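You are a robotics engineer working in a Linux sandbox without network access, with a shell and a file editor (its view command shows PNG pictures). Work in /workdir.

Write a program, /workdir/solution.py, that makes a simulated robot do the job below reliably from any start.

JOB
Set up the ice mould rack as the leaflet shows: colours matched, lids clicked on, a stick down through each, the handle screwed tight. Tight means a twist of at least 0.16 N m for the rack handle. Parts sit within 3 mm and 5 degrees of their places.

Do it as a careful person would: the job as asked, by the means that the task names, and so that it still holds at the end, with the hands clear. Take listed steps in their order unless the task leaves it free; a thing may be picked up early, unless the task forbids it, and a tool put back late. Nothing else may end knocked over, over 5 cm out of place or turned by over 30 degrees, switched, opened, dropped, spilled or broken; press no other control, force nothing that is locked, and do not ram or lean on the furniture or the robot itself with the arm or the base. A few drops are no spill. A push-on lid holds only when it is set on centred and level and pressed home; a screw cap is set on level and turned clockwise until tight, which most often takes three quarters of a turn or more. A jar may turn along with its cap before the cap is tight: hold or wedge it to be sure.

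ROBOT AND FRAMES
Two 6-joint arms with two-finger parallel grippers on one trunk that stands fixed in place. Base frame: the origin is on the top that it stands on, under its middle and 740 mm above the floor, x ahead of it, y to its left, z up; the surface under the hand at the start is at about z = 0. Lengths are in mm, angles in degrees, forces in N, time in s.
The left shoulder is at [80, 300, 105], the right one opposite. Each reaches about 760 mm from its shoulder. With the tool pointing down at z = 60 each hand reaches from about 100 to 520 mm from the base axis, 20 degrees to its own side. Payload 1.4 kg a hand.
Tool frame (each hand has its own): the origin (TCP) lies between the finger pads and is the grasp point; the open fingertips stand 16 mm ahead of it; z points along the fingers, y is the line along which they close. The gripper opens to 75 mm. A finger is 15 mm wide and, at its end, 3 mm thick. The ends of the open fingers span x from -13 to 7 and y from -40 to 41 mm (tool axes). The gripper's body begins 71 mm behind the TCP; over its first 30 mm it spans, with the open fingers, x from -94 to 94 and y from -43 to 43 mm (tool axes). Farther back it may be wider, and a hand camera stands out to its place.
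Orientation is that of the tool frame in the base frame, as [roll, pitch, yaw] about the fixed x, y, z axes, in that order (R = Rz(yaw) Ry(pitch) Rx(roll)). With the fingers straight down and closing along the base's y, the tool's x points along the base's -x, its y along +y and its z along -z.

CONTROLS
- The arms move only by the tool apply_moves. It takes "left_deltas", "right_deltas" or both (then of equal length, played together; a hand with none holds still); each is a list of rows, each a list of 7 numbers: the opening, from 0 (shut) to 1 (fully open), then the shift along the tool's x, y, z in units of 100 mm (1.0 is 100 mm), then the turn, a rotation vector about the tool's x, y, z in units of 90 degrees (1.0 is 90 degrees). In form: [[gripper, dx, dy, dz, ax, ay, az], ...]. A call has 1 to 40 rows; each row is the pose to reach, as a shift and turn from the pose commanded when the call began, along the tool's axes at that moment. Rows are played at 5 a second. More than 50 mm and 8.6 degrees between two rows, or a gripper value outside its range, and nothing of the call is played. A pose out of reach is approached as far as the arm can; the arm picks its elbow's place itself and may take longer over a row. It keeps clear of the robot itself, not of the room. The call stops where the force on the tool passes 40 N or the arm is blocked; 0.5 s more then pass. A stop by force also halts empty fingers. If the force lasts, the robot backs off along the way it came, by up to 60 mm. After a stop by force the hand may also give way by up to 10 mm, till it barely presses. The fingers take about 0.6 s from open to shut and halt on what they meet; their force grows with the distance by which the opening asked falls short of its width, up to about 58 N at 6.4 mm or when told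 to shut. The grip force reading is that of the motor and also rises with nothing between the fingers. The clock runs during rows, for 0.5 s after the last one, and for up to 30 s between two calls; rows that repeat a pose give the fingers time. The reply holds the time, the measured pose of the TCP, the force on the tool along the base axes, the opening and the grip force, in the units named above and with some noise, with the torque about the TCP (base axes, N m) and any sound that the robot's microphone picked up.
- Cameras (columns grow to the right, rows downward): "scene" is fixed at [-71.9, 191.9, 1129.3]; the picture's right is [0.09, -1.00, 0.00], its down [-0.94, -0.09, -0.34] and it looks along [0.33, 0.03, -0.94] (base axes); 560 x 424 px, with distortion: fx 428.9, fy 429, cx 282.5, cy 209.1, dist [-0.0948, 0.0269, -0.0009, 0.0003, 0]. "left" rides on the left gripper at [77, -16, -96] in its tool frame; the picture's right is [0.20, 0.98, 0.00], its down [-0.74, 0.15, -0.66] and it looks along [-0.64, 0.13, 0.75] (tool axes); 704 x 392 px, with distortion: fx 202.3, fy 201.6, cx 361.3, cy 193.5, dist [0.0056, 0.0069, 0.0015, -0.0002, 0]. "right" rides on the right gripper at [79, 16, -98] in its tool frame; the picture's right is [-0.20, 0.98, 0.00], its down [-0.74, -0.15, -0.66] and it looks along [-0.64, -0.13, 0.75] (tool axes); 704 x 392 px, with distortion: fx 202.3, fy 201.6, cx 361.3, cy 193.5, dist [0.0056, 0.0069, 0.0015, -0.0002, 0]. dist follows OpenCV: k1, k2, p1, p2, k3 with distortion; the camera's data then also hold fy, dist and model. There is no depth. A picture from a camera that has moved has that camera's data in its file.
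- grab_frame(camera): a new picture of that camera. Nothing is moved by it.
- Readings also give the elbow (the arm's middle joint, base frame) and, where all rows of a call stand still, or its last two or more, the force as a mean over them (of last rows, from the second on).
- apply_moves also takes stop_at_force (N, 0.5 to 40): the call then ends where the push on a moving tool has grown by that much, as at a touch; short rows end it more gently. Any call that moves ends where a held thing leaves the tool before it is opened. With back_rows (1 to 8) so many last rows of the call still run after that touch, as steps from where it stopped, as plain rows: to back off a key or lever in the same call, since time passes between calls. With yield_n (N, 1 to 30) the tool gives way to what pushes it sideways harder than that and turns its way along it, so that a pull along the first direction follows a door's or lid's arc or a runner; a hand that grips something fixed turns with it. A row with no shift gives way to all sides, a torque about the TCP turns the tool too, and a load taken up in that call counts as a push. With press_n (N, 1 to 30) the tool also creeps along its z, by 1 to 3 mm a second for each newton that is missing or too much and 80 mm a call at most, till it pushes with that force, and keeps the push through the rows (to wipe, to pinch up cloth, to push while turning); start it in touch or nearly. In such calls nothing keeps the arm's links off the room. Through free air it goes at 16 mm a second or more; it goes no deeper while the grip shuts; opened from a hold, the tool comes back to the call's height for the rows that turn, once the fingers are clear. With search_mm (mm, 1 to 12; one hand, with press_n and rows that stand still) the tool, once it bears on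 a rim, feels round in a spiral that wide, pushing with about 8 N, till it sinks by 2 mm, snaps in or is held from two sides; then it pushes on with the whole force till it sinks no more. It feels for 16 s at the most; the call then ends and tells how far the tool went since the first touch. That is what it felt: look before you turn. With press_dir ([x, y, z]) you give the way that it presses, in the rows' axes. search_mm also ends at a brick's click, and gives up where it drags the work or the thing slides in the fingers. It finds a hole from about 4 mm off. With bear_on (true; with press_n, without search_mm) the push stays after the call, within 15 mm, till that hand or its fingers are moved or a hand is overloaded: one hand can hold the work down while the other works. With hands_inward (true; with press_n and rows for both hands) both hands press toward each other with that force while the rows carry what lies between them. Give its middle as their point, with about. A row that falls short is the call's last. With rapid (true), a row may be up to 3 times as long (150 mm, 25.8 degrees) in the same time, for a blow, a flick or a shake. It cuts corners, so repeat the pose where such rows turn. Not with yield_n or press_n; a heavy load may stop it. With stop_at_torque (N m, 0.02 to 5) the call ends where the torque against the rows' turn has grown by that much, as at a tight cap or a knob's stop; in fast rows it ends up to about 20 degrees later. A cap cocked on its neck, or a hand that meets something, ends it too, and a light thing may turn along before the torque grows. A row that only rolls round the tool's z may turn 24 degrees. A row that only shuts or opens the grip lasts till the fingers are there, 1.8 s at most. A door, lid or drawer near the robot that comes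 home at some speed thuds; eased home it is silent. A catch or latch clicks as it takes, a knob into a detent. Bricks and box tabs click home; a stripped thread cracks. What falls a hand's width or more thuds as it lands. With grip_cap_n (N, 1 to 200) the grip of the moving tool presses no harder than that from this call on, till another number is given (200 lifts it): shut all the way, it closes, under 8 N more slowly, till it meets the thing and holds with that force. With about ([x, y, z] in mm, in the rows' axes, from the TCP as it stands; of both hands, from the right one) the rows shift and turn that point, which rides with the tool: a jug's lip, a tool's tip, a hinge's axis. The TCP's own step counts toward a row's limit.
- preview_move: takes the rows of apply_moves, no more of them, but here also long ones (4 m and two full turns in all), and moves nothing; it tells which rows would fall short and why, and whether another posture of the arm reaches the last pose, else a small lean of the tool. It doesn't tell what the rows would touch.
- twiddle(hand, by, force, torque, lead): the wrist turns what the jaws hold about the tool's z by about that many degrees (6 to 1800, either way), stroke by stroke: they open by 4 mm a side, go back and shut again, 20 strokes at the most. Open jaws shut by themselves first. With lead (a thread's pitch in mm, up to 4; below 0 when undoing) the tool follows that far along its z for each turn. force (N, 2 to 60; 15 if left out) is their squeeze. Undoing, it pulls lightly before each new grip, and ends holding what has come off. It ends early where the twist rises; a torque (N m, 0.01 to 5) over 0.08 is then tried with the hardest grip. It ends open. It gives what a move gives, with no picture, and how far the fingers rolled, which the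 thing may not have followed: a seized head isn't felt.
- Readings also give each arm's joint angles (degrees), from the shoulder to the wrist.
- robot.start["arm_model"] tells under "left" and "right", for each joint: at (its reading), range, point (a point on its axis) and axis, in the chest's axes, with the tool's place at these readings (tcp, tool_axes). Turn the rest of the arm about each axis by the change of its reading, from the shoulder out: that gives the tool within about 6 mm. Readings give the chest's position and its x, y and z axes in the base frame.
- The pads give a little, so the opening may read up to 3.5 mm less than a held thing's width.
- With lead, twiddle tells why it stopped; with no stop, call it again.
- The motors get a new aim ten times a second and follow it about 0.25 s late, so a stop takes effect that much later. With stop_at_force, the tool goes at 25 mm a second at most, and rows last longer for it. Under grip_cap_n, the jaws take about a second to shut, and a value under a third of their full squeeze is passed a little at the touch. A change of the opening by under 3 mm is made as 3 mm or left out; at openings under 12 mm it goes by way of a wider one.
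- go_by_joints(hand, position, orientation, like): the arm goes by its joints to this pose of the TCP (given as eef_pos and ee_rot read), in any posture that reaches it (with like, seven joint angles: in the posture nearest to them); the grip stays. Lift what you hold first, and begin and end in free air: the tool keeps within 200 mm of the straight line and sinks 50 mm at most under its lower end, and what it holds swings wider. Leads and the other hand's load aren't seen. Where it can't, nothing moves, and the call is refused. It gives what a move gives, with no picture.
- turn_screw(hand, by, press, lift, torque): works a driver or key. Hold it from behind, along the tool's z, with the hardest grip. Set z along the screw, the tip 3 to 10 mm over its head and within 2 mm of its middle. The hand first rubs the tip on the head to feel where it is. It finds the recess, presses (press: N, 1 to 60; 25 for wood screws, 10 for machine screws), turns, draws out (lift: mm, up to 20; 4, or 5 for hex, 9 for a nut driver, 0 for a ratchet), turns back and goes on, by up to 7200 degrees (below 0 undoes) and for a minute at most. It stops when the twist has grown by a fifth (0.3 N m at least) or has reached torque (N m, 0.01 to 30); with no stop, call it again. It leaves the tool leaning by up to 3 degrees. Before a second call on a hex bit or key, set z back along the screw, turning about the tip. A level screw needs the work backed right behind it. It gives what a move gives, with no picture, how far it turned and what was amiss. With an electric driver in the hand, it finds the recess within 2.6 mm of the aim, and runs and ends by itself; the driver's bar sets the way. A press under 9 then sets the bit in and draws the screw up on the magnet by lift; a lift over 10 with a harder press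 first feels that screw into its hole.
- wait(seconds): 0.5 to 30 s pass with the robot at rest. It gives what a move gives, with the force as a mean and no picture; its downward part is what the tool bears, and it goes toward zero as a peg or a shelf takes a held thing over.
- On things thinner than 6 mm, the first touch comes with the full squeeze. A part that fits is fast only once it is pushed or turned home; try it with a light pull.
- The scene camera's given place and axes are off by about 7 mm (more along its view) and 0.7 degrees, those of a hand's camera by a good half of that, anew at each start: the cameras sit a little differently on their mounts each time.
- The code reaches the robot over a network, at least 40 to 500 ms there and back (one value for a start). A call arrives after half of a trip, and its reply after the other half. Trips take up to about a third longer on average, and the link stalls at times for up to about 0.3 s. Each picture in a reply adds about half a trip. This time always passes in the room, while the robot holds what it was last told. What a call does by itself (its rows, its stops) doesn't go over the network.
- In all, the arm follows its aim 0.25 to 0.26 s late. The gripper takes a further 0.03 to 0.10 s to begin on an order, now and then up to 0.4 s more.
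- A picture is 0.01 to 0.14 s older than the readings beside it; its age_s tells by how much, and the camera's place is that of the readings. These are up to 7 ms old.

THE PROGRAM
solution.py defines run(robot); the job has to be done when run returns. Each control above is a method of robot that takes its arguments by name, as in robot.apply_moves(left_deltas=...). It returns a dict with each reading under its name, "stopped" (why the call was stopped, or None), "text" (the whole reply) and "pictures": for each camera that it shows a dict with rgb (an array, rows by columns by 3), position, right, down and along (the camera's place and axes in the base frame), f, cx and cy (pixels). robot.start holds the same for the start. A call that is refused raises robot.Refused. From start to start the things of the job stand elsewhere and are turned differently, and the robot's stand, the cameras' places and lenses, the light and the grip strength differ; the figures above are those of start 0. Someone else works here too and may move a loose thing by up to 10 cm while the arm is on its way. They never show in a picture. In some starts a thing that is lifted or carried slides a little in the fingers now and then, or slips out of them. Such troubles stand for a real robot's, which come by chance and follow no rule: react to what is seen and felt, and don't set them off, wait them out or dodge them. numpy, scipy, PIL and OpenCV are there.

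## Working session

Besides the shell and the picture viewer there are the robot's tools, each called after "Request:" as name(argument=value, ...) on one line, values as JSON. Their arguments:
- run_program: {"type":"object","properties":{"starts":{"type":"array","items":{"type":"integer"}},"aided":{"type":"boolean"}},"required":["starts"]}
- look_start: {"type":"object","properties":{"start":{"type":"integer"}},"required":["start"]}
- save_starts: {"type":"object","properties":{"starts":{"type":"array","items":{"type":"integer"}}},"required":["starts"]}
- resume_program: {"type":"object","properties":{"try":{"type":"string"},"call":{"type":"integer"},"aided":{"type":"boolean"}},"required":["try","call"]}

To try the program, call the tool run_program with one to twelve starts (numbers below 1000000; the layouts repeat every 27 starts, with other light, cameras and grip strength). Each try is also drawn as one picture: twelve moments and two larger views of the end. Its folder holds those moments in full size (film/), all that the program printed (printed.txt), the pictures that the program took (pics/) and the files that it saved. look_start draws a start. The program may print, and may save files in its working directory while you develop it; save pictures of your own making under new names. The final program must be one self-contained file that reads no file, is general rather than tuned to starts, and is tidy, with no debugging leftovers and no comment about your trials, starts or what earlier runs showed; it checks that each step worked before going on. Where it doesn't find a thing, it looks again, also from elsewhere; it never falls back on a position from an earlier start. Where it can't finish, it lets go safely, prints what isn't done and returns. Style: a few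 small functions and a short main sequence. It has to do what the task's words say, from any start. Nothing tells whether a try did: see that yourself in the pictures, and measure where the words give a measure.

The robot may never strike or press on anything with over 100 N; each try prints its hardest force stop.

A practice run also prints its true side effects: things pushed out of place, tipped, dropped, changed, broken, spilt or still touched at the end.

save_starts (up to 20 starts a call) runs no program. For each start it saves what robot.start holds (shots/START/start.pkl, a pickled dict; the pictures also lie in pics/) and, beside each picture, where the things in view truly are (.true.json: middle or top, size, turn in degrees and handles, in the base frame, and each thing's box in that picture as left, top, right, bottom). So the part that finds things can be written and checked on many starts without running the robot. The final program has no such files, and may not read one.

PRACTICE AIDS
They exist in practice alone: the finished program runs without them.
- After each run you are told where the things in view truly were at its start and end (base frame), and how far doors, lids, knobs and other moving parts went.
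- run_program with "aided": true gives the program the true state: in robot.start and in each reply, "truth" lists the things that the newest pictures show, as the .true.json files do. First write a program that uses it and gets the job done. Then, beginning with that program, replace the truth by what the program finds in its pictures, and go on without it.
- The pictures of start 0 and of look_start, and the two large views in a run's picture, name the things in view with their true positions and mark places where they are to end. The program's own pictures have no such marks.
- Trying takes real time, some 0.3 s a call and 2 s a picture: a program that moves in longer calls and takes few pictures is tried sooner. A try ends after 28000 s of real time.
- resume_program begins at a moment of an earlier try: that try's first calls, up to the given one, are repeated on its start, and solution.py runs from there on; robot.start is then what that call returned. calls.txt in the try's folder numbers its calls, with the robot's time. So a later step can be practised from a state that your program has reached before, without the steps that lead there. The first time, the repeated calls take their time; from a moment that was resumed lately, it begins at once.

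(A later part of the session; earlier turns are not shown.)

```bash
cd /workdir/dev; cat x_dev.py e20.py e24.py; cat h.py; cat v.sh; sed -n 1,60p src/a_geo.py
```

```text
# ---- development hooks
import pickle, time, os, traceback, io
OUT = open('out.txt', 'w')
np.set_printoptions(precision=1, suppress=True, linewidth=220)
VIEWS = []; TRUTH = [None]
CALLS = [0]; T0 = time.time(); CLOCK = [0]
def log(*a): print(f'[{CALLS[0]} {CLOCK[0]:.0f} {time.process_time():.0f}]', *[f'{x:.2f}' if isinstance(x, (float, np.floating)) else x for x in a], file=OUT, flush=True)
class Spy:
    def __init__(s, robot): s.robot = robot; s.start = robot.start; s.Refused = robot.Refused
    def __getattr__(s, name):
        f = getattr(s.robot, name)
        def call(**kw):
            o = f(**kw); CALLS[0] += 1; CLOCK[0] = o.get('clock', CLOCK[0])
            if 'truth' in o: TRUTH[0] = o['truth']
            extra = [l for l in o['text'].split('\n') if l and not l.startswith(('left_', 'right_', 'clock', 'chest')) and 'joints allow' not in l and 'stops so far' not in l]
            if name != 'grab_frame' and (extra or o.get('stopped')): log('   >>', name, o.get('stopped'), ' | '.join(extra)[:400])
            return o
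        return call
_look = Arm.look
def look(self):
    v = _look(self); v.call = CALLS[0]
    e = dict(hand=self.hand, call=CALLS[0], q=v.q, width=v.width, focal=v.focal, centre=v.centre, dist=v.dist, errors=self.errors.copy(),
             held=None if self.held is None else (type(self.held).__name__, self.held.colour, self.grip.copy()))
    with open('views.pkl', 'ab') as f: pickle.dump(e, f)
    return v
Arm.look = look
CLASSES = dict(Arm=Arm, Scene=Scene, Table=Table, Mould=Mould, Lid=Lid, Stick=Stick, Handle=Handle, Rack=Rack, Holder=Holder, Obstacles=Obstacles)
class Saver(pickle.Pickler):
    def persistent_id(s, o):
        if isinstance(o, Spy): return 'robot'
        if isinstance(o, type) and o.__name__ in CLASSES: return o.__name__
def truths(point, within=30):
    T = TRUTH[0]
    if T is None: return ''
    T = T['things'] if isinstance(T, dict) else T
    return ' | '.join(f"{t['name'].split()[-1]} {t['centre']} y{t.get('yaw')} t{t.get('tilt')}" for t in T if 'centre' in t and np.hypot(*(np.array(t['centre'][:2]) - point[:2])) < within).replace('.0', '')
def checkpoint(scene):
    if scene.table is None: return
    for t in scene.things: t.others = None
    tb = scene.table; keep = tb.points, tb.field, [a.reply for a in scene.arms], [a.wood for a in scene.arms]; tb.points = tb.field = None
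    for a in scene.arms: a.reply = None; a.wood = a.wood[-2000:]
    with open(f'cp{CALLS[0]}.pkl', 'wb') as f: Saver(f, 2).dump(scene)
    tb.points, tb.field = keep[:2]
    for a, r, w in zip(scene.arms, *keep[2:]): a.reply = r; a.wood = w
def restore(robot, run, call):
    class Loader(pickle.Unpickler):
        def persistent_load(s, k): return robot if k == 'robot' else CLASSES[k]
    scene = Loader(open(f'/workdir/runs/{run}/cp{call}.pkl', 'rb')).load(); tb = scene.table
    tb.points = tb.CORNER + tb.CELL * grid(*map(range, (*tb.SIZE, tb.LEVELS))); tb.forget(Obstacles(MAST)); CALLS[0] = call
    scene.__dict__.setdefault('sweeps', 0)
    for t in scene.things: t.__dict__.setdefault('looks', 0); t.__dict__.setdefault('misses', 0)
    for a in scene.arms: a.__dict__.setdefault('squeeze', 20); a.__dict__.setdefault('casts', [])
    recal = pickle.load(open('/workdir/dev/recal.pkl', 'rb'))
    if run in recal:
        for a in scene.arms: a.errors = recal[run][a.hand].copy()
    if robot:
        for a in scene.arms: a.read(robot.start)
    return scene
def brief(scene):
    for a in scene.workers: log(a.hand, a.errors)
    log('rack', scene.rack.place[:2, 3], heading(scene.rack.place[:3, 0]), 'holder', scene.holder.place[:2, 3], heading(scene.holder.place[:3, 0]))
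    log(' | '.join(f'{p} {p.middle.round().astype(int)} t{p.tilt:.0f} {p.score:.2f}' for p in scene.loose((Mould, Lid, Handle))))
def run(robot):
    scene = Scene(Spy(robot))
    try:
        survey(scene); brief(scene); log('leaflet', apply(inv(scene.rack.place), scene.fixed[-1][0][:3, 3]))
        assemble(scene); checkpoint(scene); retire(scene)
        log('ALL DONE' if scene.due() is None else 'GAVE UP')
    except Exception: log(traceback.format_exc())
    checkpoint(scene)
def run(robot):
    s = int(os.getcwd().split('start')[-1].split('_')[0]); robot = Spy(robot)
    scene = restore(robot, f'030_start{s}', {121:416,123:403,124:415,125:532,126:382,127:392,128:384,129:502,130:443,131:399}[s])
    scene.move(scene.rack, up(-scene.rack.place[2, 3]) @ scene.rack.place)
    for t in scene.things: t.checked = False
    for k in scene.loose(Stick): k.place = scene.holder.place @ shift(round((apply(inv(scene.holder.place), k.middle)[0] + 18) / 36) * 36 - 18, 0, 0)
    if s in (128, 130, 127):
        for g in Stick.by_faces: g.cost += 30
    try:
        assemble(scene); checkpoint(scene); retire(scene)
        log('ALL DONE' if scene.due() is None else 'GAVE UP')
    except Exception: log(traceback.format_exc())
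"""offline harness"""
import pickle,sys,glob,json,time,os
for f in sorted(glob.glob('/workdir/dev/src/[a-w]_*.py')): exec(compile(open(f).read(),f,'exec'))
np.set_printoptions(precision=2,suppress=True,linewidth=200)
def read_pose(o,h):
    r,p,y=o[h+'_ee_rot']; return pose(spin(Z,y)@spin(Y,p)@spin(X,r),o[h+'_eef_pos'])
def load(run):
    d=pickle.load(open(f'/workdir/runs/{run}/log.pkl','rb')); st=d['start']; arms={}
    for h in ('left','right'):
        a=ArmModel([60,300 if h=='left' else -300,105],read_pose(st,h),inv(read_pose(st,h))@camera_pose(st['pictures'][h])); a.hand=h; a.casts=[]; a.wood=np.ones(1); arms[h]=a
    views=[]
    for e in d['log']:
        a=arms[e['cam']]; a.q=inverse(a.base,e['T']); a.width=e['grip']; v=View(e['pic'],a); v.tag=e['tag']; v.e=e; views.append(v)
    return st,arms,views
def show(ims,out='/workdir/dev/a.png',cols=2,sc=1,flip=False):
    ims=[cv2.resize(np.ascontiguousarray(i[::-1,::-1] if flip else i),None,fx=sc,fy=sc,interpolation=cv2.INTER_CUBIC if sc>1 else cv2.INTER_AREA) for i in ims]
    H=max(i.shape[0] for i in ims);W=max(i.shape[1] for i in ims); o=np.zeros((-(-len(ims)//cols)*H,cols*W,3),np.uint8)
    for k,i in enumerate(ims): o[k//cols*H:k//cols*H+i.shape[0],k%cols*W:k%cols*W+i.shape[1]]=i
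    cv2.imwrite(out,o[...,::-1])
def big(v,sc): return cv2.resize(v.pixels[...,:3].copy(),None,fx=sc,fy=sc,interpolation=cv2.INTER_CUBIC)
def dots(im,uv,c=(255,255,0),sc=1,r=0):
    for p in np.reshape(uv,(-1,2)):
        if np.isfinite(p).all() and abs(p).max()<5000: cv2.circle(im,tuple(np.int32(np.round((p+.5)*sc-.5)).tolist()),r,c,-1)
RUNS7=[f'007_start{s}' for s in (1,2,3,6,8,11,14,15,16,17,21,24)]
def truth(s):
    out={}
    for f in glob.glob(f'/workdir/shots/{s}/pics/*.true.json'):
        for t in json.load(open(f))['things']: out[(t['name'],tuple(t['centre']))]=t
    return list(out.values())
def loaded(run):
    st,arms,V=load(run); E,rack=pickle.load(open(f'/workdir/runs/{run}/cal.pkl','rb'))
    for h,a in arms.items(): a.errors=E[h]
    for v in V: v.place()
    return st,arms,V,rack
def state(run):
    d=pickle.load(open(f'/workdir/runs/{run}/state.pkl','rb')); arms={}
    for h in ('left','right'):
        a=Arm.__new__(Arm); a.held=None; a.__dict__.update(d['arms'][h]); arms[h]=a
    files=[f for f in sorted(glob.glob(f'/workdir/runs/{run}/pics/*.png'),key=lambda f:int(os.path.basename(f).split('_')[0])) if 'scene' not in f and not os.path.basename(f).startswith('000')]
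    files=files[len(files)-len(d['views']):]; V=[]
    for e,f in zip(d['views'],files):
        a=arms[e['hand']]; assert e['hand'] in f; q,w=a.q,a.width; a.q,a.width=e['q'],e['width']
        v=View(dict(rgb=cv2.imread(f)[...,::-1].copy(),f=e['focal'][0],fy=e['focal'][1],cx=e['centre'][0],cy=e['centre'][1],dist=e['dist']),a); v.e=e; v.call=e['call']; V.append(v); a.q,a.width=q,w
    return d,arms,V
def log(*a): pass
def truths(*a): return ''
import copy as _copy
def scene_at(run,call=None):
    cps=sorted(int(os.path.basename(f)[2:-4]) for f in glob.glob(f'/workdir/runs/{run}/cp*.pkl')); c=cps[-1] if call is None else max([cps[0]]+[k for k in cps if k<=call])
    class Loader(pickle.Unpickler):
        def persistent_load(s,k): return None if k=='robot' else globals()[k]
    sc=Loader(open(f'/workdir/runs/{run}/cp{c}.pkl','rb')).load(); tb=sc.table
    tb.points=tb.CORNER+tb.CELL*grid(*map(range,(*tb.SIZE,tb.LEVELS))); tb.forget(Obstacles(MAST))
    sc.__dict__.setdefault('sweeps', 0)
    for t in sc.things: t.__dict__.setdefault('looks', 0); t.__dict__.setdefault('misses', 0)
    for a in sc.arms: a.__dict__.setdefault('squeeze', 20); a.__dict__.setdefault('casts', [])
    if run in RECAL:
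        for a in sc.arms: a.errors=RECAL[run][a.hand].copy()
    return sc
RECAL=pickle.load(open('/workdir/dev/recal.pkl','rb'))
def calls_of(run,pat):
    return [int(l[1:].split()[0]) for l in open(f'/workdir/runs/{run}/out.txt') if l.startswith('[') and pat in l]
def before(run,call):
    sc=scene_at(run,call-1); return sc,view_of(sc,[e for e in entries(run) if e['call']<=call][-1])
def entries(run):
    out=[]
    with open(f'/workdir/runs/{run}/views.pkl','rb') as f:
        while True:
            try: out.append(pickle.load(f))
            except EOFError: break
    files=[f for f in sorted(glob.glob(f'/workdir/runs/{run}/pics/*.png'),key=lambda f:int(os.path.basename(f).split('_')[0])) if 'scene' not in f and not os.path.basename(f).startswith('000')]
    files=files[len(files)-len(out):]
    for e,f in zip(out,files): assert e['hand'] in f; e['file']=f
    return out
def view_of(sc,e):
    a=sc.arms[e['hand']=='right']; q,w=a.q,a.width; a.q,a.width=e['q'],e['width']
    v=View(dict(rgb=cv2.imread(e['file'])[...,::-1].copy(),f=e['focal'][0],fy=e['focal'][1],cx=e['centre'][0],cy=e['centre'][1],dist=e['dist']),a); v.e=e; v.call=e['call']; a.q,a.width=q,w
    if e['held']: v.part=globals()[e['held'][0]](v.tool@e['held'][2],e['held'][1]); v.grip=e['held'][2]
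    else: v.part=None
    return v
def views_at(run,*calls):
    sc=scene_at(run,calls[0]); return sc,[view_of(sc,e) for e in entries(run) if e['call'] in calls]
def overlay(v,things,sc=3,box=None,marks=True):
    im=big(v,sc)
    for t in things:
        for m,step in t.edges(v,t.place,3):
            if not len(m): continue
            hid=t.hidden(v,apply(t.place,m[:,:3])); dots(im,v.project(apply(t.place,m[~hid,:3])),(0,255,255),sc,1)
            if marks: dots(im,m[(step>9)&~hid,3:5],(255,0,0),sc,1)
    if box is not None:
        c=np.nan_to_num(v.project(box[0]),nan=200); w,h=box[1:]; x=int(np.clip(c[0]-w/2,0,704-w)); y=int(np.clip(c[1]-h/2,0,392-h)); im=im[y*sc:(y+h)*sc,x*sc:(x+w)*sc]
    return im
#!/bin/bash
# v.sh run from to [grep]: log lines between call numbers
awk -v a=$2 -v b=$3 '{c=substr($1,2)+0; if ($1!~/^\[/ || (c>=a && c<=b)) print}' /workdir/runs/$1/out.txt | grep -v "None stops so far" | grep -E "${4:-.}" | sed -E 's/^\[([0-9]+) [0-9]+ [0-9]+\]/\1/; s/  +/ /g; s/\[ /[/g' | cut -c1-${W:-170}
from contextlib import suppress
from copy import copy

import cv2
import numpy as np
from scipy import ndimage
from scipy.optimize import linear_sum_assignment
from scipy.sparse.csgraph import dijkstra

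X, Y, Z = np.eye(3)
DOWN = np.diag([-1.0, 1.0, -1.0])
DICE = np.random.default_rng(0)


def unit(v):
    v = np.asarray(v, float)
    return v / (np.linalg.norm(v, axis=-1, keepdims=True) + 1e-12)


def spin(axis, degrees):
    """Rotation (or a stack of them) about a unit axis."""
    a = np.radians(np.asarray(degrees, float))[..., None, None]
    k = np.cross(np.eye(3), axis)
    return np.eye(3) + np.sin(a) * k + (1 - np.cos(a)) * (k @ k)


def rot(degrees):
    """Rotation from a rotation vector in degrees."""
    return cv2.Rodrigues(np.radians(np.asarray(degrees, float)))[0]


def rotvec(R):
    return np.degrees(cv2.Rodrigues(np.ascontiguousarray(R[:3, :3]))[0].ravel())


def pose(R=np.eye(3), p=(0, 0, 0)):
    R, p = np.asarray(R, float), np.asarray(p, float)
    T = np.zeros(np.broadcast_shapes(R.shape[:-2], p.shape[:-1]) + (4, 4))
    T[..., :3, :3], T[..., :3, 3], T[..., 3, 3] = R, p, 1
    return T


def shift(*p):
    return pose(p=p if len(p) == 3 else p[0])


def up(mm):
    return shift(0, 0, mm)


def level_pose(x, y, yaw, z=0.0):
    return pose(spin(Z, yaw), (x, y, z))


def tilt_of(place):
    return np.degrees(np.arccos(np.clip(place[2, 2], -1, 1)))


def inv(T):
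    return np.linalg.inv(T)
```

```bash
cd /workdir/dev; sed -n 60,200p src/a_geo.py; cat src/c_room.py
```

```text
    return np.linalg.inv(T)


def apply(T, points):
    return np.asarray(points, float) @ np.swapaxes(T[..., :3, :3], -1, -2) + (T[:3, 3] if T.ndim == 2 else T[..., None, :3, 3])


def nudged(T, x):
    """T shifted by x[:3] and turned by x[3:], both in its own axes."""
    return T @ pose(rot(x[3:]), x[:3])


def gap(A, B):
    """The step from A to B in A's axes, as nudged takes it."""
    D = inv(A) @ B
    return np.r_[D[:3, 3], rotvec(D)]


def heading(v):
    return np.degrees(np.arctan2(v[..., 1], v[..., 0]))


def wrap(degrees, period=360):
    return (degrees + period / 2) % period - period / 2


def ramp(value, low, high):
    return np.clip((value - low) / (high - low), 0, 1)


def grid(*ranges):
    return np.stack(np.meshgrid(*ranges, indexing="ij"), -1).astype(float)


def circle(radius, z=0.0, n=48):
    a = np.arange(n) * 2 * np.pi / n
    return np.c_[radius * np.cos(a), radius * np.sin(a), np.full(n, float(z))]


def drum(radius, low, high):
    return np.r_[circle(radius, low, 64), circle(radius, high, 64)]


# The arm: shoulder offset, upper arm, forearm, wrist link, and the TCP seen from the wrist.
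SHOULDER, UPPER, FOREARM, WRIST, REACH = 20.0, 264.0, np.array([245.0, 0, 60]), 74.0, np.array([44.0, 0, 166.3])
LIMITS = np.array([[-145, 145], [-88, 118], [30, 175], [-88, 88], [-88, 88], [-118, 118]], float)


def chain(base, q):
    """For joint angles q (any leading shape): the places of shoulder, elbow and the two wrist joints, and the tool's pose."""
    q = np.moveaxis(np.asarray(q, float), -1, 0)
    yaw, fore = spin(Z, q[0]), q[1] + q[2] - 90
    last = yaw @ spin(Y, fore + q[3])
    links = [yaw @ (SHOULDER * X), yaw @ spin(Y, q[1]) @ (UPPER * Z), yaw @ spin(Y, fore) @ FOREARM, last @ (WRIST * X)]
    joints = base + np.cumsum(links, 0)
    R = last @ spin(Z, q[4]) @ spin(X, q[5]) @ spin(Y, 90)
    return joints, pose(R, joints[-1] + R @ REACH)


def forward(base, q):
    return chain(base, q)[1]


def inverse(base, T):
    """Joint angles for tool poses T. Where the arm is too short, it is stretched beyond the elbow's limit."""
    wrist = T[..., :3, 3] - T[..., :3, :3] @ REACH - base
    yaw = heading(wrist)
    R = spin(Z, -yaw) @ T[..., :3, :3]
    pitch = np.degrees(np.arctan2(-R[..., 2, 2], R[..., 0, 2]))
    side = np.degrees(np.arcsin(np.clip(R[..., 1, 2], -1, 1)))
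    rest = spin(Z, -side) @ spin(Y, -pitch) @ R
    r = np.hypot(wrist[..., 0], wrist[..., 1]) - SHOULDER - WRIST * np.cos(np.radians(pitch))
    z = wrist[..., 2] + WRIST * np.sin(np.radians(pitch))
    d, fore = np.hypot(r, z), np.linalg.norm(FOREARM)
    upper = np.degrees(np.arctan2(r, z) - np.arccos(np.clip((d * d + UPPER ** 2 - fore ** 2) / (2 * d * UPPER), -1, 1)))
    elbow = np.degrees(np.arccos(np.clip((d * d - UPPER ** 2 - fore ** 2) / (2 * UPPER * fore), -1, 1)) + np.arctan2(FOREARM[2], FOREARM[0]))
    roll = np.degrees(np.arctan2(rest[..., 2, 1], rest[..., 1, 1]))
    return np.stack([yaw, upper, elbow, wrap(pitch - upper - elbow + 90), side, roll], -1)


def slack(q):
    """Degrees left to the nearest joint limit; negative when out of reach."""
    return np.minimum(q - LIMITS[:, 0], LIMITS[:, 1] - q).min(-1)


def leaning(azimuth, tilt, roll=0.0, side=0.0):
    """Tool axes: fingers down, leaning by tilt toward the azimuth and by side across it, then rolled."""
    return spin(Z, azimuth) @ spin(Y, -np.asarray(tilt)) @ spin(X, side) @ spin(Z, roll) @ DOWN


def sag(q):
    """How far the arm's weight bends shoulder and elbow beyond what they read, as against their usual bend."""
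    upper, fore = np.sin(np.radians(q[..., 1:2])), np.cos(np.radians(q[..., 1:2] + q[..., 2:3] - 104))
    return (0.57 * upper + 1.51 * fore - 1.39) * np.eye(6)[1] + (0.73 * fore - 0.58) * np.eye(6)[2]


class ArmModel:
    """Where an arm's tool and camera truly are for given joint readings."""

    SPREAD = np.array([0.45, 0.45, 0.4, 2.5, 1.5, 2, 1, 1, 1.2, 2, 2, 4.5, 0.3, 0.3, 0.3])
    DROOP = 2.8  # how far the tool hangs below its reading at the start

    def __init__(self, base, start, mount):
        self.base, self.given_mount = np.asarray(base, float), mount
        self.first = inverse(self.base, start)
        self.errors = np.zeros(15)  # of the six joints, the tool's first place, the camera's place and its turn

    def foot(self, errors):
        return errors[6:9] + forward(self.base, self.first)[:3, 3] - self.DROOP * Z - forward(0, self.first + sag(self.first) + errors[:6])[:3, 3]

    def links_at(self, q, errors=None):
        errors = self.errors if errors is None else errors
        return chain(self.foot(errors), q + sag(q) + errors[:6])

    def tool_at(self, q, errors=None):
        return self.links_at(q, errors)[1]

    def joints_for(self, T):
        q = inverse(self.foot(self.errors), T) - self.errors[:6]
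        return q - sag(q - sag(q))

    def mount(self, errors=None):
        return nudged(self.given_mount, (self.errors if errors is None else errors)[9:])


def box(low, high):
    return grid(*zip(low, high)).reshape(-1, 3)


def hand_pieces(width):
    """The hand as convex pieces, each given by its corners in the tool's axes."""
    tip = np.array([[x, y, z] for z, xs, ys in ((16, (-7, 5), (0, 3)), (-7, (-28, 7), (0, 8)), (-55, (-58, 8), (2, 26)), (-68, (-58, 8), (2, 26)))
                    for x in xs for y in ys], float)
    heel = box((-92, 2, -70), (-50, 28, -54))
    fingers = [(piece + width / 2 * Y) * [1, side, 1] for side in (1, -1) for piece in (tip, heel)]
    return fingers + [box((-95, -48, -95), (3, 48, -62)), box((-76, -32, -160), (-12, 32, -95))]


# ---------------------------------------------------------------- what stands in the way

# A solid is a box with rounded upright edges, given in the axes of the thing that it belongs to:
# half its length, half its width, the rounding's radius at its foot and at its top, its foot and its top.
MAST = [(shift(0, 0, 0), solid) for solid in ((0, 0, 52, 52, 0, 60), (0, 0, 30, 30, 60, 900))]
BOARD = 8.0  # the thickness of the boards on the table


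def beads(*knots, count):
    """Balls (x, y, z, radius) evenly along each stretch between these."""
    return np.vstack([np.linspace(a, b, count, endpoint=False) for a, b in zip(knots, knots[1:])] + [knots[-1:]])


FINGER = np.vstack([beads((tip, 1.5, 14.5, 1.5), (waist, 4, -7, 4), (root, 14, -55, 13), count=4)
                    for tip, waist, root in ((3.5, 3, -4), (0.5, -6, -18), (-2.5, -15, -32), (-5.5, -24, -46))]
                   + [beads((-62, 15, -64, 15), (-80, 15, -64, 15), count=1)])
BODY = np.vstack([beads((-79, y, -79, 21), (-13, y, -79, 21), count=3) for y in (-32, -11, 11, 32)]
                 + [beads((-44, 0, -110, 36), (-44, 0, -180, 38), count=3), [(-84, 0, -112, 28)]])
CAMERA = beads((86, 17, -106, 32), (60, 14, -130, 20), (-5, 0, -135, 20), count=2)


# The hand as the robot sees it when it stops it short of the arm's own base and upper arm: three balls on a finger, and the rest.
GUARD = np.array([(1, 2, 5, 27), (-4, 15, -60, 33), (-43, 1, -58, 46),
                  (91, -16, -110, 29), (83, -30, -110, 28), (-27, 2, -79, 61), (-49, -1, -173, 53), (38, -9, -114, 24)], float)


def moved_balls(T, balls):
    centres = apply(T, balls[:, :3])
    return np.concatenate([centres, np.broadcast_to(balls[:, 3:], centres.shape[:-1] + (1,))], -1)


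def link_solid(start, end, radius):
    along = unit(end - start)
    across = unit(np.cross(along, (0.3, 0.5, 0.8)))
    return pose(np.c_[across, np.cross(along, across), along], start), (0, 0, radius, radius, -0.7 * radius, np.linalg.norm(end - start) + 0.7 * radius)


class Obstacles:
    """Solids, each with its pose, and the clutter on the table, to measure distances from."""

    FAR = 30.0

    def __init__(self, solids, clutter=None):
        self.places, self.sizes = (np.array(column, float) for column in zip(*solids))
        self.middles = self.places[:, :3, 3] + self.places[:, :3, 2] * self.sizes[:, 4:].mean(1, keepdims=True)
        halves = np.c_[self.sizes[:, :2] + self.sizes[:, 2:4].max(1, keepdims=True), np.diff(self.sizes[:, 4:]) / 2]
        self.bounds = (abs(self.places[:, :3, :3]) @ halves[..., None])[..., 0]
        self.clutter = clutter

    def distance(self, points, within):
        """How far each point is from the nearest solid, where that is within so far."""
        flat = points.reshape(-1, 3)
        least = np.full(len(flat), float(within))
        near = (self.middles + self.bounds > flat.min(0, initial=9999) - within) & (self.middles - self.bounds < flat.max(0, initial=-9999) + within)
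        for n in np.flatnonzero(near.all(1)):
            half_x, half_y, low_radius, top_radius, low, top = self.sizes[n]
            x, y, z = self.places[n, :3, :3].T @ (flat - self.places[n, :3, 3]).T
            x, y, beyond = np.maximum(abs(x) - half_x, 0), np.maximum(abs(y) - half_y, 0), np.maximum(low - z, z - top)
            aside = np.sqrt(x * x + y * y) - low_radius - (top_radius - low_radius) * ramp(z, low, top)
            least = np.minimum(least, np.where((aside > 0) & (beyond > 0), np.sqrt(aside ** 2 + beyond ** 2), np.maximum(aside, beyond)))
        return least.reshape(points.shape[:-1])

    def clearance(self, balls):
        """For each row of balls, the least distance to a solid, the clutter or the table, up to FAR."""
        least = np.minimum(self.distance(balls[..., :3], self.FAR + 45), balls[..., 2] - np.minimum(2 * balls[..., 3] - 3, BOARD))
        if self.clutter is not None:
            least = np.minimum(least, self.clutter.distance(balls[..., :3]))
        return np.minimum(least - balls[..., 3], self.FAR).min(-1)

    def hide(self, points, eye):
        """Which of the points a solid hides from the eye, or nearly."""
        depths = np.r_[5:60:4, 60:170:7]
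        rays = points[:, None] + unit(eye - points)[:, None] * depths[:, None]
        return (self.distance(rays, 4) < np.minimum(depths / 5, 3)).any(1)
```

```bash
cd /workdir/dev; cat src/b_view.py; cat t84.py t86.py; ls ../runs | tail -40 | tr '\n' ' '
```

```text
# ---------------------------------------------------------------- pictures

PURPLE, ORANGE, GREEN, STEEL, PALE = range(5)
COLOURS = ("purple ", "orange ", "green ", "", "")


def balanced(rgb, casts):
    """A picture with its grain smoothed and the camera's colour cast taken out, which is told by the greys in its pictures so far."""
    rgb = cv2.GaussianBlur(np.float32(rgb), (0, 0), 0.65)
    some = rgb[::3, ::3].reshape(-1, 3)
    greys = some[(some.min(1) > 0.68 * some.max(1)) & (some.max(1) < 245) & (some.max(1) > 40)]
    casts.append(np.median(greys / greys.mean(1, keepdims=True), 0) if len(greys) > 200 else np.ones(3))
    cast = np.median(casts, 0)
    return np.uint8(np.clip(rgb / (1 + (cast - 1) * ramp(rgb.max(-1, keepdims=True), 250, 210)) + 0.5, 0, 255))


def brightness(rgb):
    return rgb.mean(-1)


def chroma(rgb):
    return np.ptp(rgb, axis=-1)


def greyness(rgb):
    return ramp(chroma(rgb) / (rgb.max(-1) + 15), 0.32, 0.15)


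def warmth(rgb):
    return (rgb[..., 0] - rgb[..., 2]) / np.interp(rgb[..., 1], [0, 30, 70, 130, 255], [25, 45, 70, 90, 90])


def yellowness(rgb):
    """About 0.5 for the table's wood, and 0.7 for that of the boards and sticks."""
    return (rgb[..., 1] - rgb[..., 2]) / np.maximum(rgb[..., 0] - rgb[..., 2], 1)


def hue(rgb, colour):
    """How near the hue is to purple, orange or green, from 0 to 1, however pale it is."""
    r, g, b = np.moveaxis(rgb, -1, 0)
    floor = 3 + 0.04 * g
    if colour == PURPLE:
        return ramp(b - g, floor, 2.5 * floor) * ramp(r - g, -0.1 * floor, floor) * ramp((b - g) / (abs(r - g) + 4), 0.45, 0.7)
    if colour == ORANGE:
        return ramp(r - b, 2 * floor, 4 * floor) * ramp(r - g, -floor, 0) * ramp(g - b, 0, floor)
    return ramp(g - b, floor, 3 * floor) * ramp(g - r, 0.1 * floor, floor)


def camera_pose(picture):
    u, _, v = np.linalg.svd(np.c_[picture["right"], picture["down"], picture["along"]])
    return pose(u @ v, picture["position"])


class View:
    """A hand camera's picture, with the joint angles and the opening that were read for it."""

    TABLE = grid(range(20, 500, 8), range(-300, 500, 8), [0])

    def __init__(self, picture, arm):
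        self.arm, self.q, self.width = arm, arm.q.copy(), arm.width
        self.focal, self.centre = np.array([picture["f"], picture["fy"]]), np.array([picture["cx"], picture["cy"]])
        self.dist = np.array(picture["dist"], float)
        self.pixels = cv2.cvtColor(balanced(picture["rgb"], arm.casts), cv2.COLOR_RGB2RGBA)
        self.place()
        table = warmth(self.at(self.TABLE))
        arm.wood = np.r_[arm.wood, table[table > 0.45]][-20000:]
        self.wood = np.median(arm.wood)

    def place(self):
        """Works out where the camera was, and blanks the pixels that the robot's own hand covers."""
        self.tool = self.arm.tool_at(self.q)
        self.camera = self.tool @ self.arm.mount()
        self.eye = self.camera[:3, 3]
        mask = np.full(self.pixels.shape[:2], 255, np.uint8)
        for corners in hand_pieces(self.width):
            uv = self.project(apply(self.tool, corners))
            cv2.fillConvexPoly(mask, cv2.convexHull(np.int32(uv[np.isfinite(uv[:, 0])])), 0)
        self.pixels[..., 3] = cv2.erode(mask, np.ones((5, 5)))

    def project(self, points):
        p = (np.asarray(points, float) - self.eye) @ self.camera[:3, :3]
        depth = np.where(p[..., 2] > 0.3 * np.linalg.norm(p, axis=-1), p[..., 2], np.nan)
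        x, y, (k1, k2, p1, p2, k3) = p[..., 0] / depth, p[..., 1] / depth, self.dist
        r = x * x + y * y
        grow = 1 + r * (k1 + r * (k2 + r * k3))
        bent = [x * grow + 2 * p1 * x * y + p2 * (r + 2 * x * x), y * grow + p1 * (r + 2 * y * y) + 2 * p2 * x * y]
        return np.stack(bent, -1) * self.focal + self.centre

    def on_level(self, uv, z):
        """Where the ray through a pixel meets the height z."""
        flat = cv2.undistortPoints(((uv - self.centre) / self.focal).reshape(1, 1, 2), np.eye(3), self.dist)
        ray = self.camera[:3, :3] @ np.r_[flat[0, 0], 1]
        return self.eye + ray * (z - self.eye[2]) / min(ray[2], -1e-3)

    def scale(self, point):
        """Pixels per millimetre at a point."""
        return self.focal[0] / max((point - self.eye) @ self.camera[:3, 2], 20)

    def colours(self, uv=None):
        """The colours at pixel places of any shape, or all of them; NaN outside the picture and on the hand."""
        found = self.pixels
        if uv is not None:
            flat = np.clip(np.nan_to_num(uv, nan=-9), -9, 9999).reshape(-1, 2).astype(np.float32)
            found = cv2.remap(found, np.resize(flat, (len(flat) // 512 + 1, 512, 2)), None, cv2.INTER_LINEAR)
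            found = found.reshape(-1, 4)[:len(flat)].reshape(*uv.shape[:-1], 4)
        return np.where(found[..., 3:] > 250, np.float32(found[..., :3]), np.float32("nan"))

    def at(self, points):
        return self.colours(self.project(points))

    def woodiness(self, rgb):
        yellow = yellowness(rgb)
        return ramp(yellow, 0.3, 0.4) * ramp(yellow, 1.2, 1) * ramp(warmth(rgb) / self.wood, 1.55, 1.3) * ramp(greyness(rgb), 1, 0.45)

    def tint(self, rgb, colour):
        """How well colours fit a part, from 0 to 1; orange has to stand out from the wood of the table."""
        if colour == PURPLE:
            r, g, b = np.moveaxis(rgb, -1, 0)
            return ramp((b - g + 0.2 * (r - g)) / (g + 15), 0.06, 0.2) * ramp((r - g) / (g + 15), 0.03, 0.15)
        if colour == ORANGE:
            return hue(rgb, ORANGE) * ramp(warmth(rgb) / self.wood, 1.25, 1.55)
        if colour == PALE:
            return self.woodiness(rgb) * ramp(yellowness(rgb), 0.55, 0.62)
        return hue(rgb, GREEN) if colour == GREEN else greyness(rgb)


def edge_marks(view, points, uv, normal, reach, feature=None, sign=None, half=None):
    """Looks across an outline, reach pixels to each side, for a step. Gives marks (point, pixel found, normal) and the steps' heights.

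    With a sign, only steps count where the feature falls (1) or rises (-1) along the normal.
    With half, it looks for a strip that is twice so many pixels wide."""
    steps = np.arange(-reach - 1, reach + 1.01, 0.5)

    def falls(uv):
        profile = view.colours(uv[:, None] + normal[:, None] * steps[:, None])
        profile = feature(profile) if feature else profile
        fall = profile[:, :-2] - profile[:, 2:]
        return np.linalg.norm(fall, axis=-1) if sign is None else np.maximum(fall * sign, 0)
    fall = falls(uv) if half is None else np.sqrt(falls(uv - normal * half) * falls(uv + normal * half))
    seen, fall, steps = np.isfinite(fall).all(1), np.nan_to_num(fall), steps[1:-1]
    best = (fall * (1 - 0.4 * (steps / (reach + 1)) ** 2)).argmax(1)
    height = fall[np.arange(len(best)), best]
    weight = np.maximum(fall - 0.4 * height[:, None], 0) * (abs(steps - steps[best, None]) <= 1.5)
    offset = (weight * steps).sum(1) / (weight.sum(1) + 1e-9)
    return np.c_[points, uv + normal * offset[:, None], normal], np.where(seen, height, np.nan)


def stands_out(strip, own):
    """From -1 to 1: whether the colours along a line are rather shades of this one than those to its sides, which the strip holds after them."""
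    shades = np.outer(np.clip(strip[0] @ own / (own @ own + 1), 0.8, 1.15), own)
    plain, owned, uneven = (((a - b) ** 2).sum(-1) for a, b in ((strip[0], strip[1:].mean(0)), (strip[0], shades), strip[1:]))
    return (plain - owned) / (200 + plain + owned + uneven / 2)


def outline(view, place, corners, count=48):
    """Points along the outline of a convex shape: in its own axes, as pixels, and the outward normals there."""
    uv = view.project(apply(place, corners))
    if not np.isfinite(uv).all():
        return np.zeros((0, 3)), np.zeros((0, 2)), np.zeros((0, 2))
    hull = cv2.convexHull(uv.astype(np.float32), returnPoints=False)[:, 0]
    ahead = np.roll(hull, -1)
    lengths = np.linalg.norm(uv[ahead] - uv[hull], axis=1)
    at = (np.arange(count) + 0.5) * lengths.sum() / count
    side = np.searchsorted(lengths.cumsum(), at)
    back = ((lengths.cumsum()[side] - at) / lengths[side])[:, None]
    points = corners[hull[side]] * back + corners[ahead[side]] * (1 - back)
    return points, view.project(apply(place, points)), unit(uv[ahead[side]] - uv[hull[side]])[:, ::-1] * [1, -1]


def line(view, place, points, direction):
    """Like an outline, for points on straight lines that run in this direction."""
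    uv = view.project(apply(place, points))
    return points, uv, unit(view.project(apply(place, points + direction)) - uv)[:, ::-1] * [1, -1]


def misses(view, marks, place):
    """How many pixels each mark lies off the thing's outline."""
    return ((view.project(apply(place, marks[:, :3])) - marks[:, 3:5]) * marks[:, 5:7]).sum(1)


def solve(residuals, spread, scale=1.0, start=None, rounds=4):
    """Robust least squares for small corrections whose likely size is known."""
    spread = np.asarray(spread, float)
    x = np.zeros(len(spread)) if start is None else np.array(start, float)
    for _ in range(rounds):
        miss = residuals(x)
        slope = np.nan_to_num([(residuals(x + step) - miss) / 1e-4 for step in 1e-4 * np.diag(spread)]) / scale
        miss, move = np.nan_to_num(miss) / scale, np.zeros(len(x))
        for _ in range(4):
            weighted = slope / (1 + (miss + move @ slope) ** 2)
            move = -np.linalg.solve(weighted @ slope.T + np.eye(len(x)), weighted @ miss + x / spread)
        x = x + move * spread
    return x
from h import *
rows=[]; ims=[]
for s in (132,133,135,136,139,143,141,142):
    run=f'032_start{s}'; E=entries(run); c0=calls_of(run,'choose stick')[0]; c1=calls_of(run,'PLACED stick')[-1]
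    if s==141: c1=500
    if s==142: c1=560
    for e in [e for e in E if c0<e['call']<c1]:
        sc,v=before(run,e['call']); 
        if sc.examine(sc.rack,[v],[4,4,.01,.01,.01,1])<.5: continue
        for hole in range(6):
            has=hole in sc.seated(Stick)
            st=sc.seated(Stick).get(hole) or Stick(sc.rack.seat_for(Stick,hole,9),PALE); st.hole=hole; d=apply(st.place,100*Z)-v.eye
            ang=np.degrees(np.arccos(-unit(d)[2]))
            if np.linalg.norm(d)>230 or ang<14 or ang>42: continue
            if v.part is not None and np.linalg.norm((v.part.middle-st.middle)[:2])<40: continue
            best=sc.examine(st,[v],[1.5,1.5,2,1,1,.01]); col=st.colouring(v)
            if col is None: continue
            rows.append((has,best,hole//2,col,ang,s,e['call']))
R=np.array(rows,float)
for has in (1,0):
    for c in range(3):
        m=(R[:,0]==has)&(R[:,2]==c); print(has,c,m.sum(),np.percentile(R[m,1],[0,5,25,50,75,95,100]),np.percentile(R[m,3],[0,5,25,50,75,95,100]))
from h import *
ims=[]
for run,call,pt in (('032_start137',401,(530,-29)),('032_start140',357,(492,-27)),('032_start140',350,(78,156)),('032_start140',352,(78,156))):
    sc,v=before(run,call); lid=min(sc.loose(Lid),key=lambda l:np.linalg.norm(l.middle[:2]-pt))
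    p0=lid.middle; s=sc.examine(lid,[v]); print(run,call,p0,lid.middle,lid.tilt,s,'eye',v.eye,v.q)
    f=v.e['file'].replace('.png','.true.json')
    if os.path.exists(f): print([(t['name'],t['centre'],t.get('tilt')) for t in json.load(open(f))['things'] if 'centre' in t and np.hypot(*(np.array(t['centre'][:2])-pt))<20])
    ims.append(overlay(v,[lid],4,(lid.middle,130,100)))
show(ims,cols=2)
026_start112 026_start113 026_start114 026_start115 026_start116 026_start117 026_start118 026_start119 027_start109 028_start117 029_start117 030_start120 030_start121 030_start122 030_start123 030_start124 030_start125 030_start126 030_start127 030_start128 030_start129 030_start130 030_start131 031_start123 032_start132 032_start133 032_start134 032_start135 032_start136 032_start137 032_start138 032_start139 032_start140 032_start141 032_start142 032_start143 033_start0 033_start1 033_start2 034_start14 
```

```bash
cd /workdir/runs; grep -h "left the tool" */out.txt | cut -c1-220 | head -5; grep -l "left the tool" */out.txt | tr '\n' ' '; echo; for f in $(grep -l "left the tool" */out.txt); do echo "== $f"; grep -B1 -A4 "left the tool" $f | grep -v ">>" | sed -E 's/^\[([0-9]+) [0-9]+ [0-9]+\]/\1/; s/  +/ /g; s/\[ /[/g' | cut -c1-110 | head -14; done
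```

```text
[199 378 69]    >> apply_moves stopped in row 1 (left hand): the held thing left the tool; the commanded pose is now the measured one stopped in row 1 (left hand): the held thing left the tool; the commanded pose is now 
[155 270 13]    >> apply_moves stopped in row 24 (left hand): the held thing left the tool; the commanded pose is now the measured one stopped in row 24 (left hand): the held thing left the tool; the commanded pose is no
[155 270 13] TROUBLE stopped in row 24 (left hand): the held thing left the tool; the commanded pose is now the measured one
[325 615 52]    >> apply_moves stopped in row 10 (left hand): the held thing left the tool; the commanded pose is now the measured one stopped in row 10 (left hand): the held thing left the tool; the commanded pose is no
[325 615 52] TROUBLE stopped in row 10 (left hand): the held thing left the tool; the commanded pose is now the measured one
016_start0/out.txt 024_start8/out.txt 026_start118/out.txt 026_start119/out.txt 030_start121/out.txt 030_start122/out.txt 030_start129/out.txt 030_start131/out.txt 032_start139/out.txt 032_start142/out.txt 
== 016_start0/out.txt
199 shut 0.00 45 [-7.9 -2.8 27.2 0.4 0.2 0.4] [0.6 1.1 1.2]
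201 TROUBLE the green mould was not caught
201 choose green mould [160.6 374.1 25.3] 82.48 left 14 None
203 check green mould [160.6 372.3 26.3] 83.41 0.84
== 024_start8/out.txt
154 stands [69.9 668.1 8.4] [0.7 1.7 5.5]
155 TROUBLE stopped in row 24 (left hand): the held thing left the tool; the commanded pose is now the measure
156 recover 19.80 0.00
156 LOST handle [70.7 643.8 87.5]
163 choose handle [75.2 548.5 24.1] 85.38 left 5 None
165 check handle [75.5 551.7 15.8] 86.02 0.91
== 026_start118/out.txt
323 shut 11.50 11.50 [0.3 -0.9 -2.1 0.1 0. -0.3] [-0.5 0.9 2. ]
325 TROUBLE stopped in row 10 (left hand): the held thing left the tool; the commanded pose is now the measure
326 recover 0.00 0.00
326 LOST orange lid [241.9 482. 99.3]
333 choose orange lid [190.3 524.9 16.8] 8.91 left 8 3
335 check orange lid [192.6 524.9 14.7] 11.65 0.89
--
410 recover 11.50 11.50
414 GAVE UP
== 026_start119/out.txt
347 deliver green lid None [49.5 0.2 125.5 52.2 -0.6 2.4]
348 TROUBLE stopped in row 18 (left hand): the held thing left the tool; the commanded pose is now the measure
349 recover 0.00 0.00
349 LOST green lid [263.8 411.5 165.5]
356 choose green lid [269. 396.4 21.1] 1.47 left 8 4
358 check green lid [269.2 395.1 21.6] 3.48 0.92
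--
403 deliver green lid None [49.6 0.3 125.4 52.4 -0.9 2.6]
404 TROUBLE stopped in row 20 (left hand): the held thing left the tool; the commanded pose is now the measure
405 recover 0.00 0.00
405 LOST green lid [241. 446.1 161.7]
412 choose green lid [282.4 431.2 21.6] 2.43 left 8 4
414 check green lid [283.3 430. 22.2] 4.35 0.89
== 030_start121/out.txt
87 shut 46.60 48 [-1.4 -1. -2.7 0.2 -0.4 -0.1] [0.3 -0.1 1.3]
89 TROUBLE stopped in row 5 (left hand): the held thing left the tool; the commanded pose is now the measured 
90 recover 26.90 0.00
90 LOST green mould [255.2 420.1 142.1]
97 choose orange mould [216.8 552.4 47.7] 0.62 left 5 3
99 check orange mould [215.7 552.6 49.6] 0.52 0.95
== 030_start122/out.txt
205 truly [241.5 100. 101.2] mould [231, 99, 102] y-125 t22
207 TROUBLE stopped in row 7 (left hand): the held thing left the tool; the commanded pose is now the measured
208 recover 36.00 36.00
210 rack [2.8 -1.3 1.6 -0. 0. 0.2] 0.77
210 in hand [-2. -0.5 0.5 0.2 0.1 -0. ] 0.27
210 deliver orange mould 3 [-80.5 12.3 114.6 65.7 34.4 57.4]
== 030_start129/out.txt
576 lowered [1.5 13.6 36.5] [5.2 11.4 32. ] [-1.2 5.2 23.9]
577 sought 24.95
578 TROUBLE the stick did not go in
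579 recover 0.00 0.00
579 LOST stick [228.4 176.5 166.1]
== 030_start131/out.txt
576 swing -71.87 [130. -40. 0.] 8.00 [-79. -22.8 149.1 -11.2 -0.5 -3.7] 0.31
577 TROUBLE stopped in row 39 (left hand): the held thing left the tool; the commanded pose is now the measure
578 recover 0.00 0.00
578 LOST handle [185.8 -35.9 162.9]
585 no way
628 swept 
== 032_start139/out.txt
231 shut 44.60 45 [-2.3 1.1 -2.9 -0.5 -0.6 0.3] [-0.1 -0.4 -0.8]
232 TROUBLE stopped in row 3 (left hand): the held thing left the tool; the commanded pose is now the measured
233 recover 36.10 20.20
234 wide 0.00 0 [-13. -0. 0.5 -0. -32.7 0.1]
234 in hand [-1.8 -0.6 -0.9 0.3 -0. -0.8] 0.00
234 deliver green mould None [-58.8 44.6 64.1 61.3 -22.8 -17.3]
--
730 shut 30.80 31 [-1.1 -0.5 -1.8 0.3 0.1 -0.3] [1.3 0. 2.2]
731 TROUBLE stopped in row 3 (left hand): the held thing left the tool; the commanded pose is now the measured
732 recover 1.00 1.00
733 wide 0 0 [4.4 0.8 -0.8 -0.1 6. 0.2]
733 in hand [1.7 -0.5 0.2 0.2 0. 0.3] 0
733 deliver handle None [42.2 15.9 110.6 73.3 -10.3 98.9]
--
== 032_start142/out.txt
685 deliver handle None [-70.8 35.9 82.6 58.3 20. 59.8]
689 TROUBLE stopped in row 7 (left hand): the held thing left the tool; the commanded pose is now the measured
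690 recover 2.40 0.00
690 LOST handle [281.3 -49.5 59. ]
697 choose handle [292. -80.7 26.2] 88.39 left 1 6
699 check handle [292.1 -78.3 23.6] 84.87 0.76
```

```bash
cd /workdir/dev; python3 t86.py; W=160 ./v.sh 032_start137 395 425 | head -30
```

```text
032_start137 401 [533.03 -30.23   7.42] [530.01 -28.64   3.41] 3.85668795830433 0.9024726073320072 eye [500.19  25.65 203.71] [22.51 53.97 32.59 83.23  3.3  99.01]
032_start140 357 [495.43 -30.94   8.24] [492.3  -27.08   8.73] 2.1054048094754405 0.9269296254263633 eye [465.82  25.17 201.67] [24.34 43.19 53.33 75.25  0.77 99.44]
032_start140 350 [ 78.08 157.8   10.82] [ 78.29 156.11  10.47] 1.2597646201757122 0.6630893718066473 eye [ 21.37 145.88 196.75] [-62.03 -26.63 131.15  73.94  -2.19 -61.79]
032_start140 352 [ 78.75 156.29   7.92] [ 78.25 155.81  12.35] 1.0453988214309626 0.8335345133738332 eye [ -6.33 162.   141.12] [-77.01 -24.83 139.96  62.45   4.49 -60.52]
398 PLACED purple lid 0 [1.8 1. 0.4 0. -0.2 -0. ] 0.86 mould [327, 335, 41] y-60 t0 | lid [327, 335, 81] y90 t0
398 choose green lid [533. -30.2 7.4] 0.74 right 15 None
401 check green lid [530. -28.8 2.6] 3.65 0.85
401 no way green lid [530. -28.8 3.4]
```

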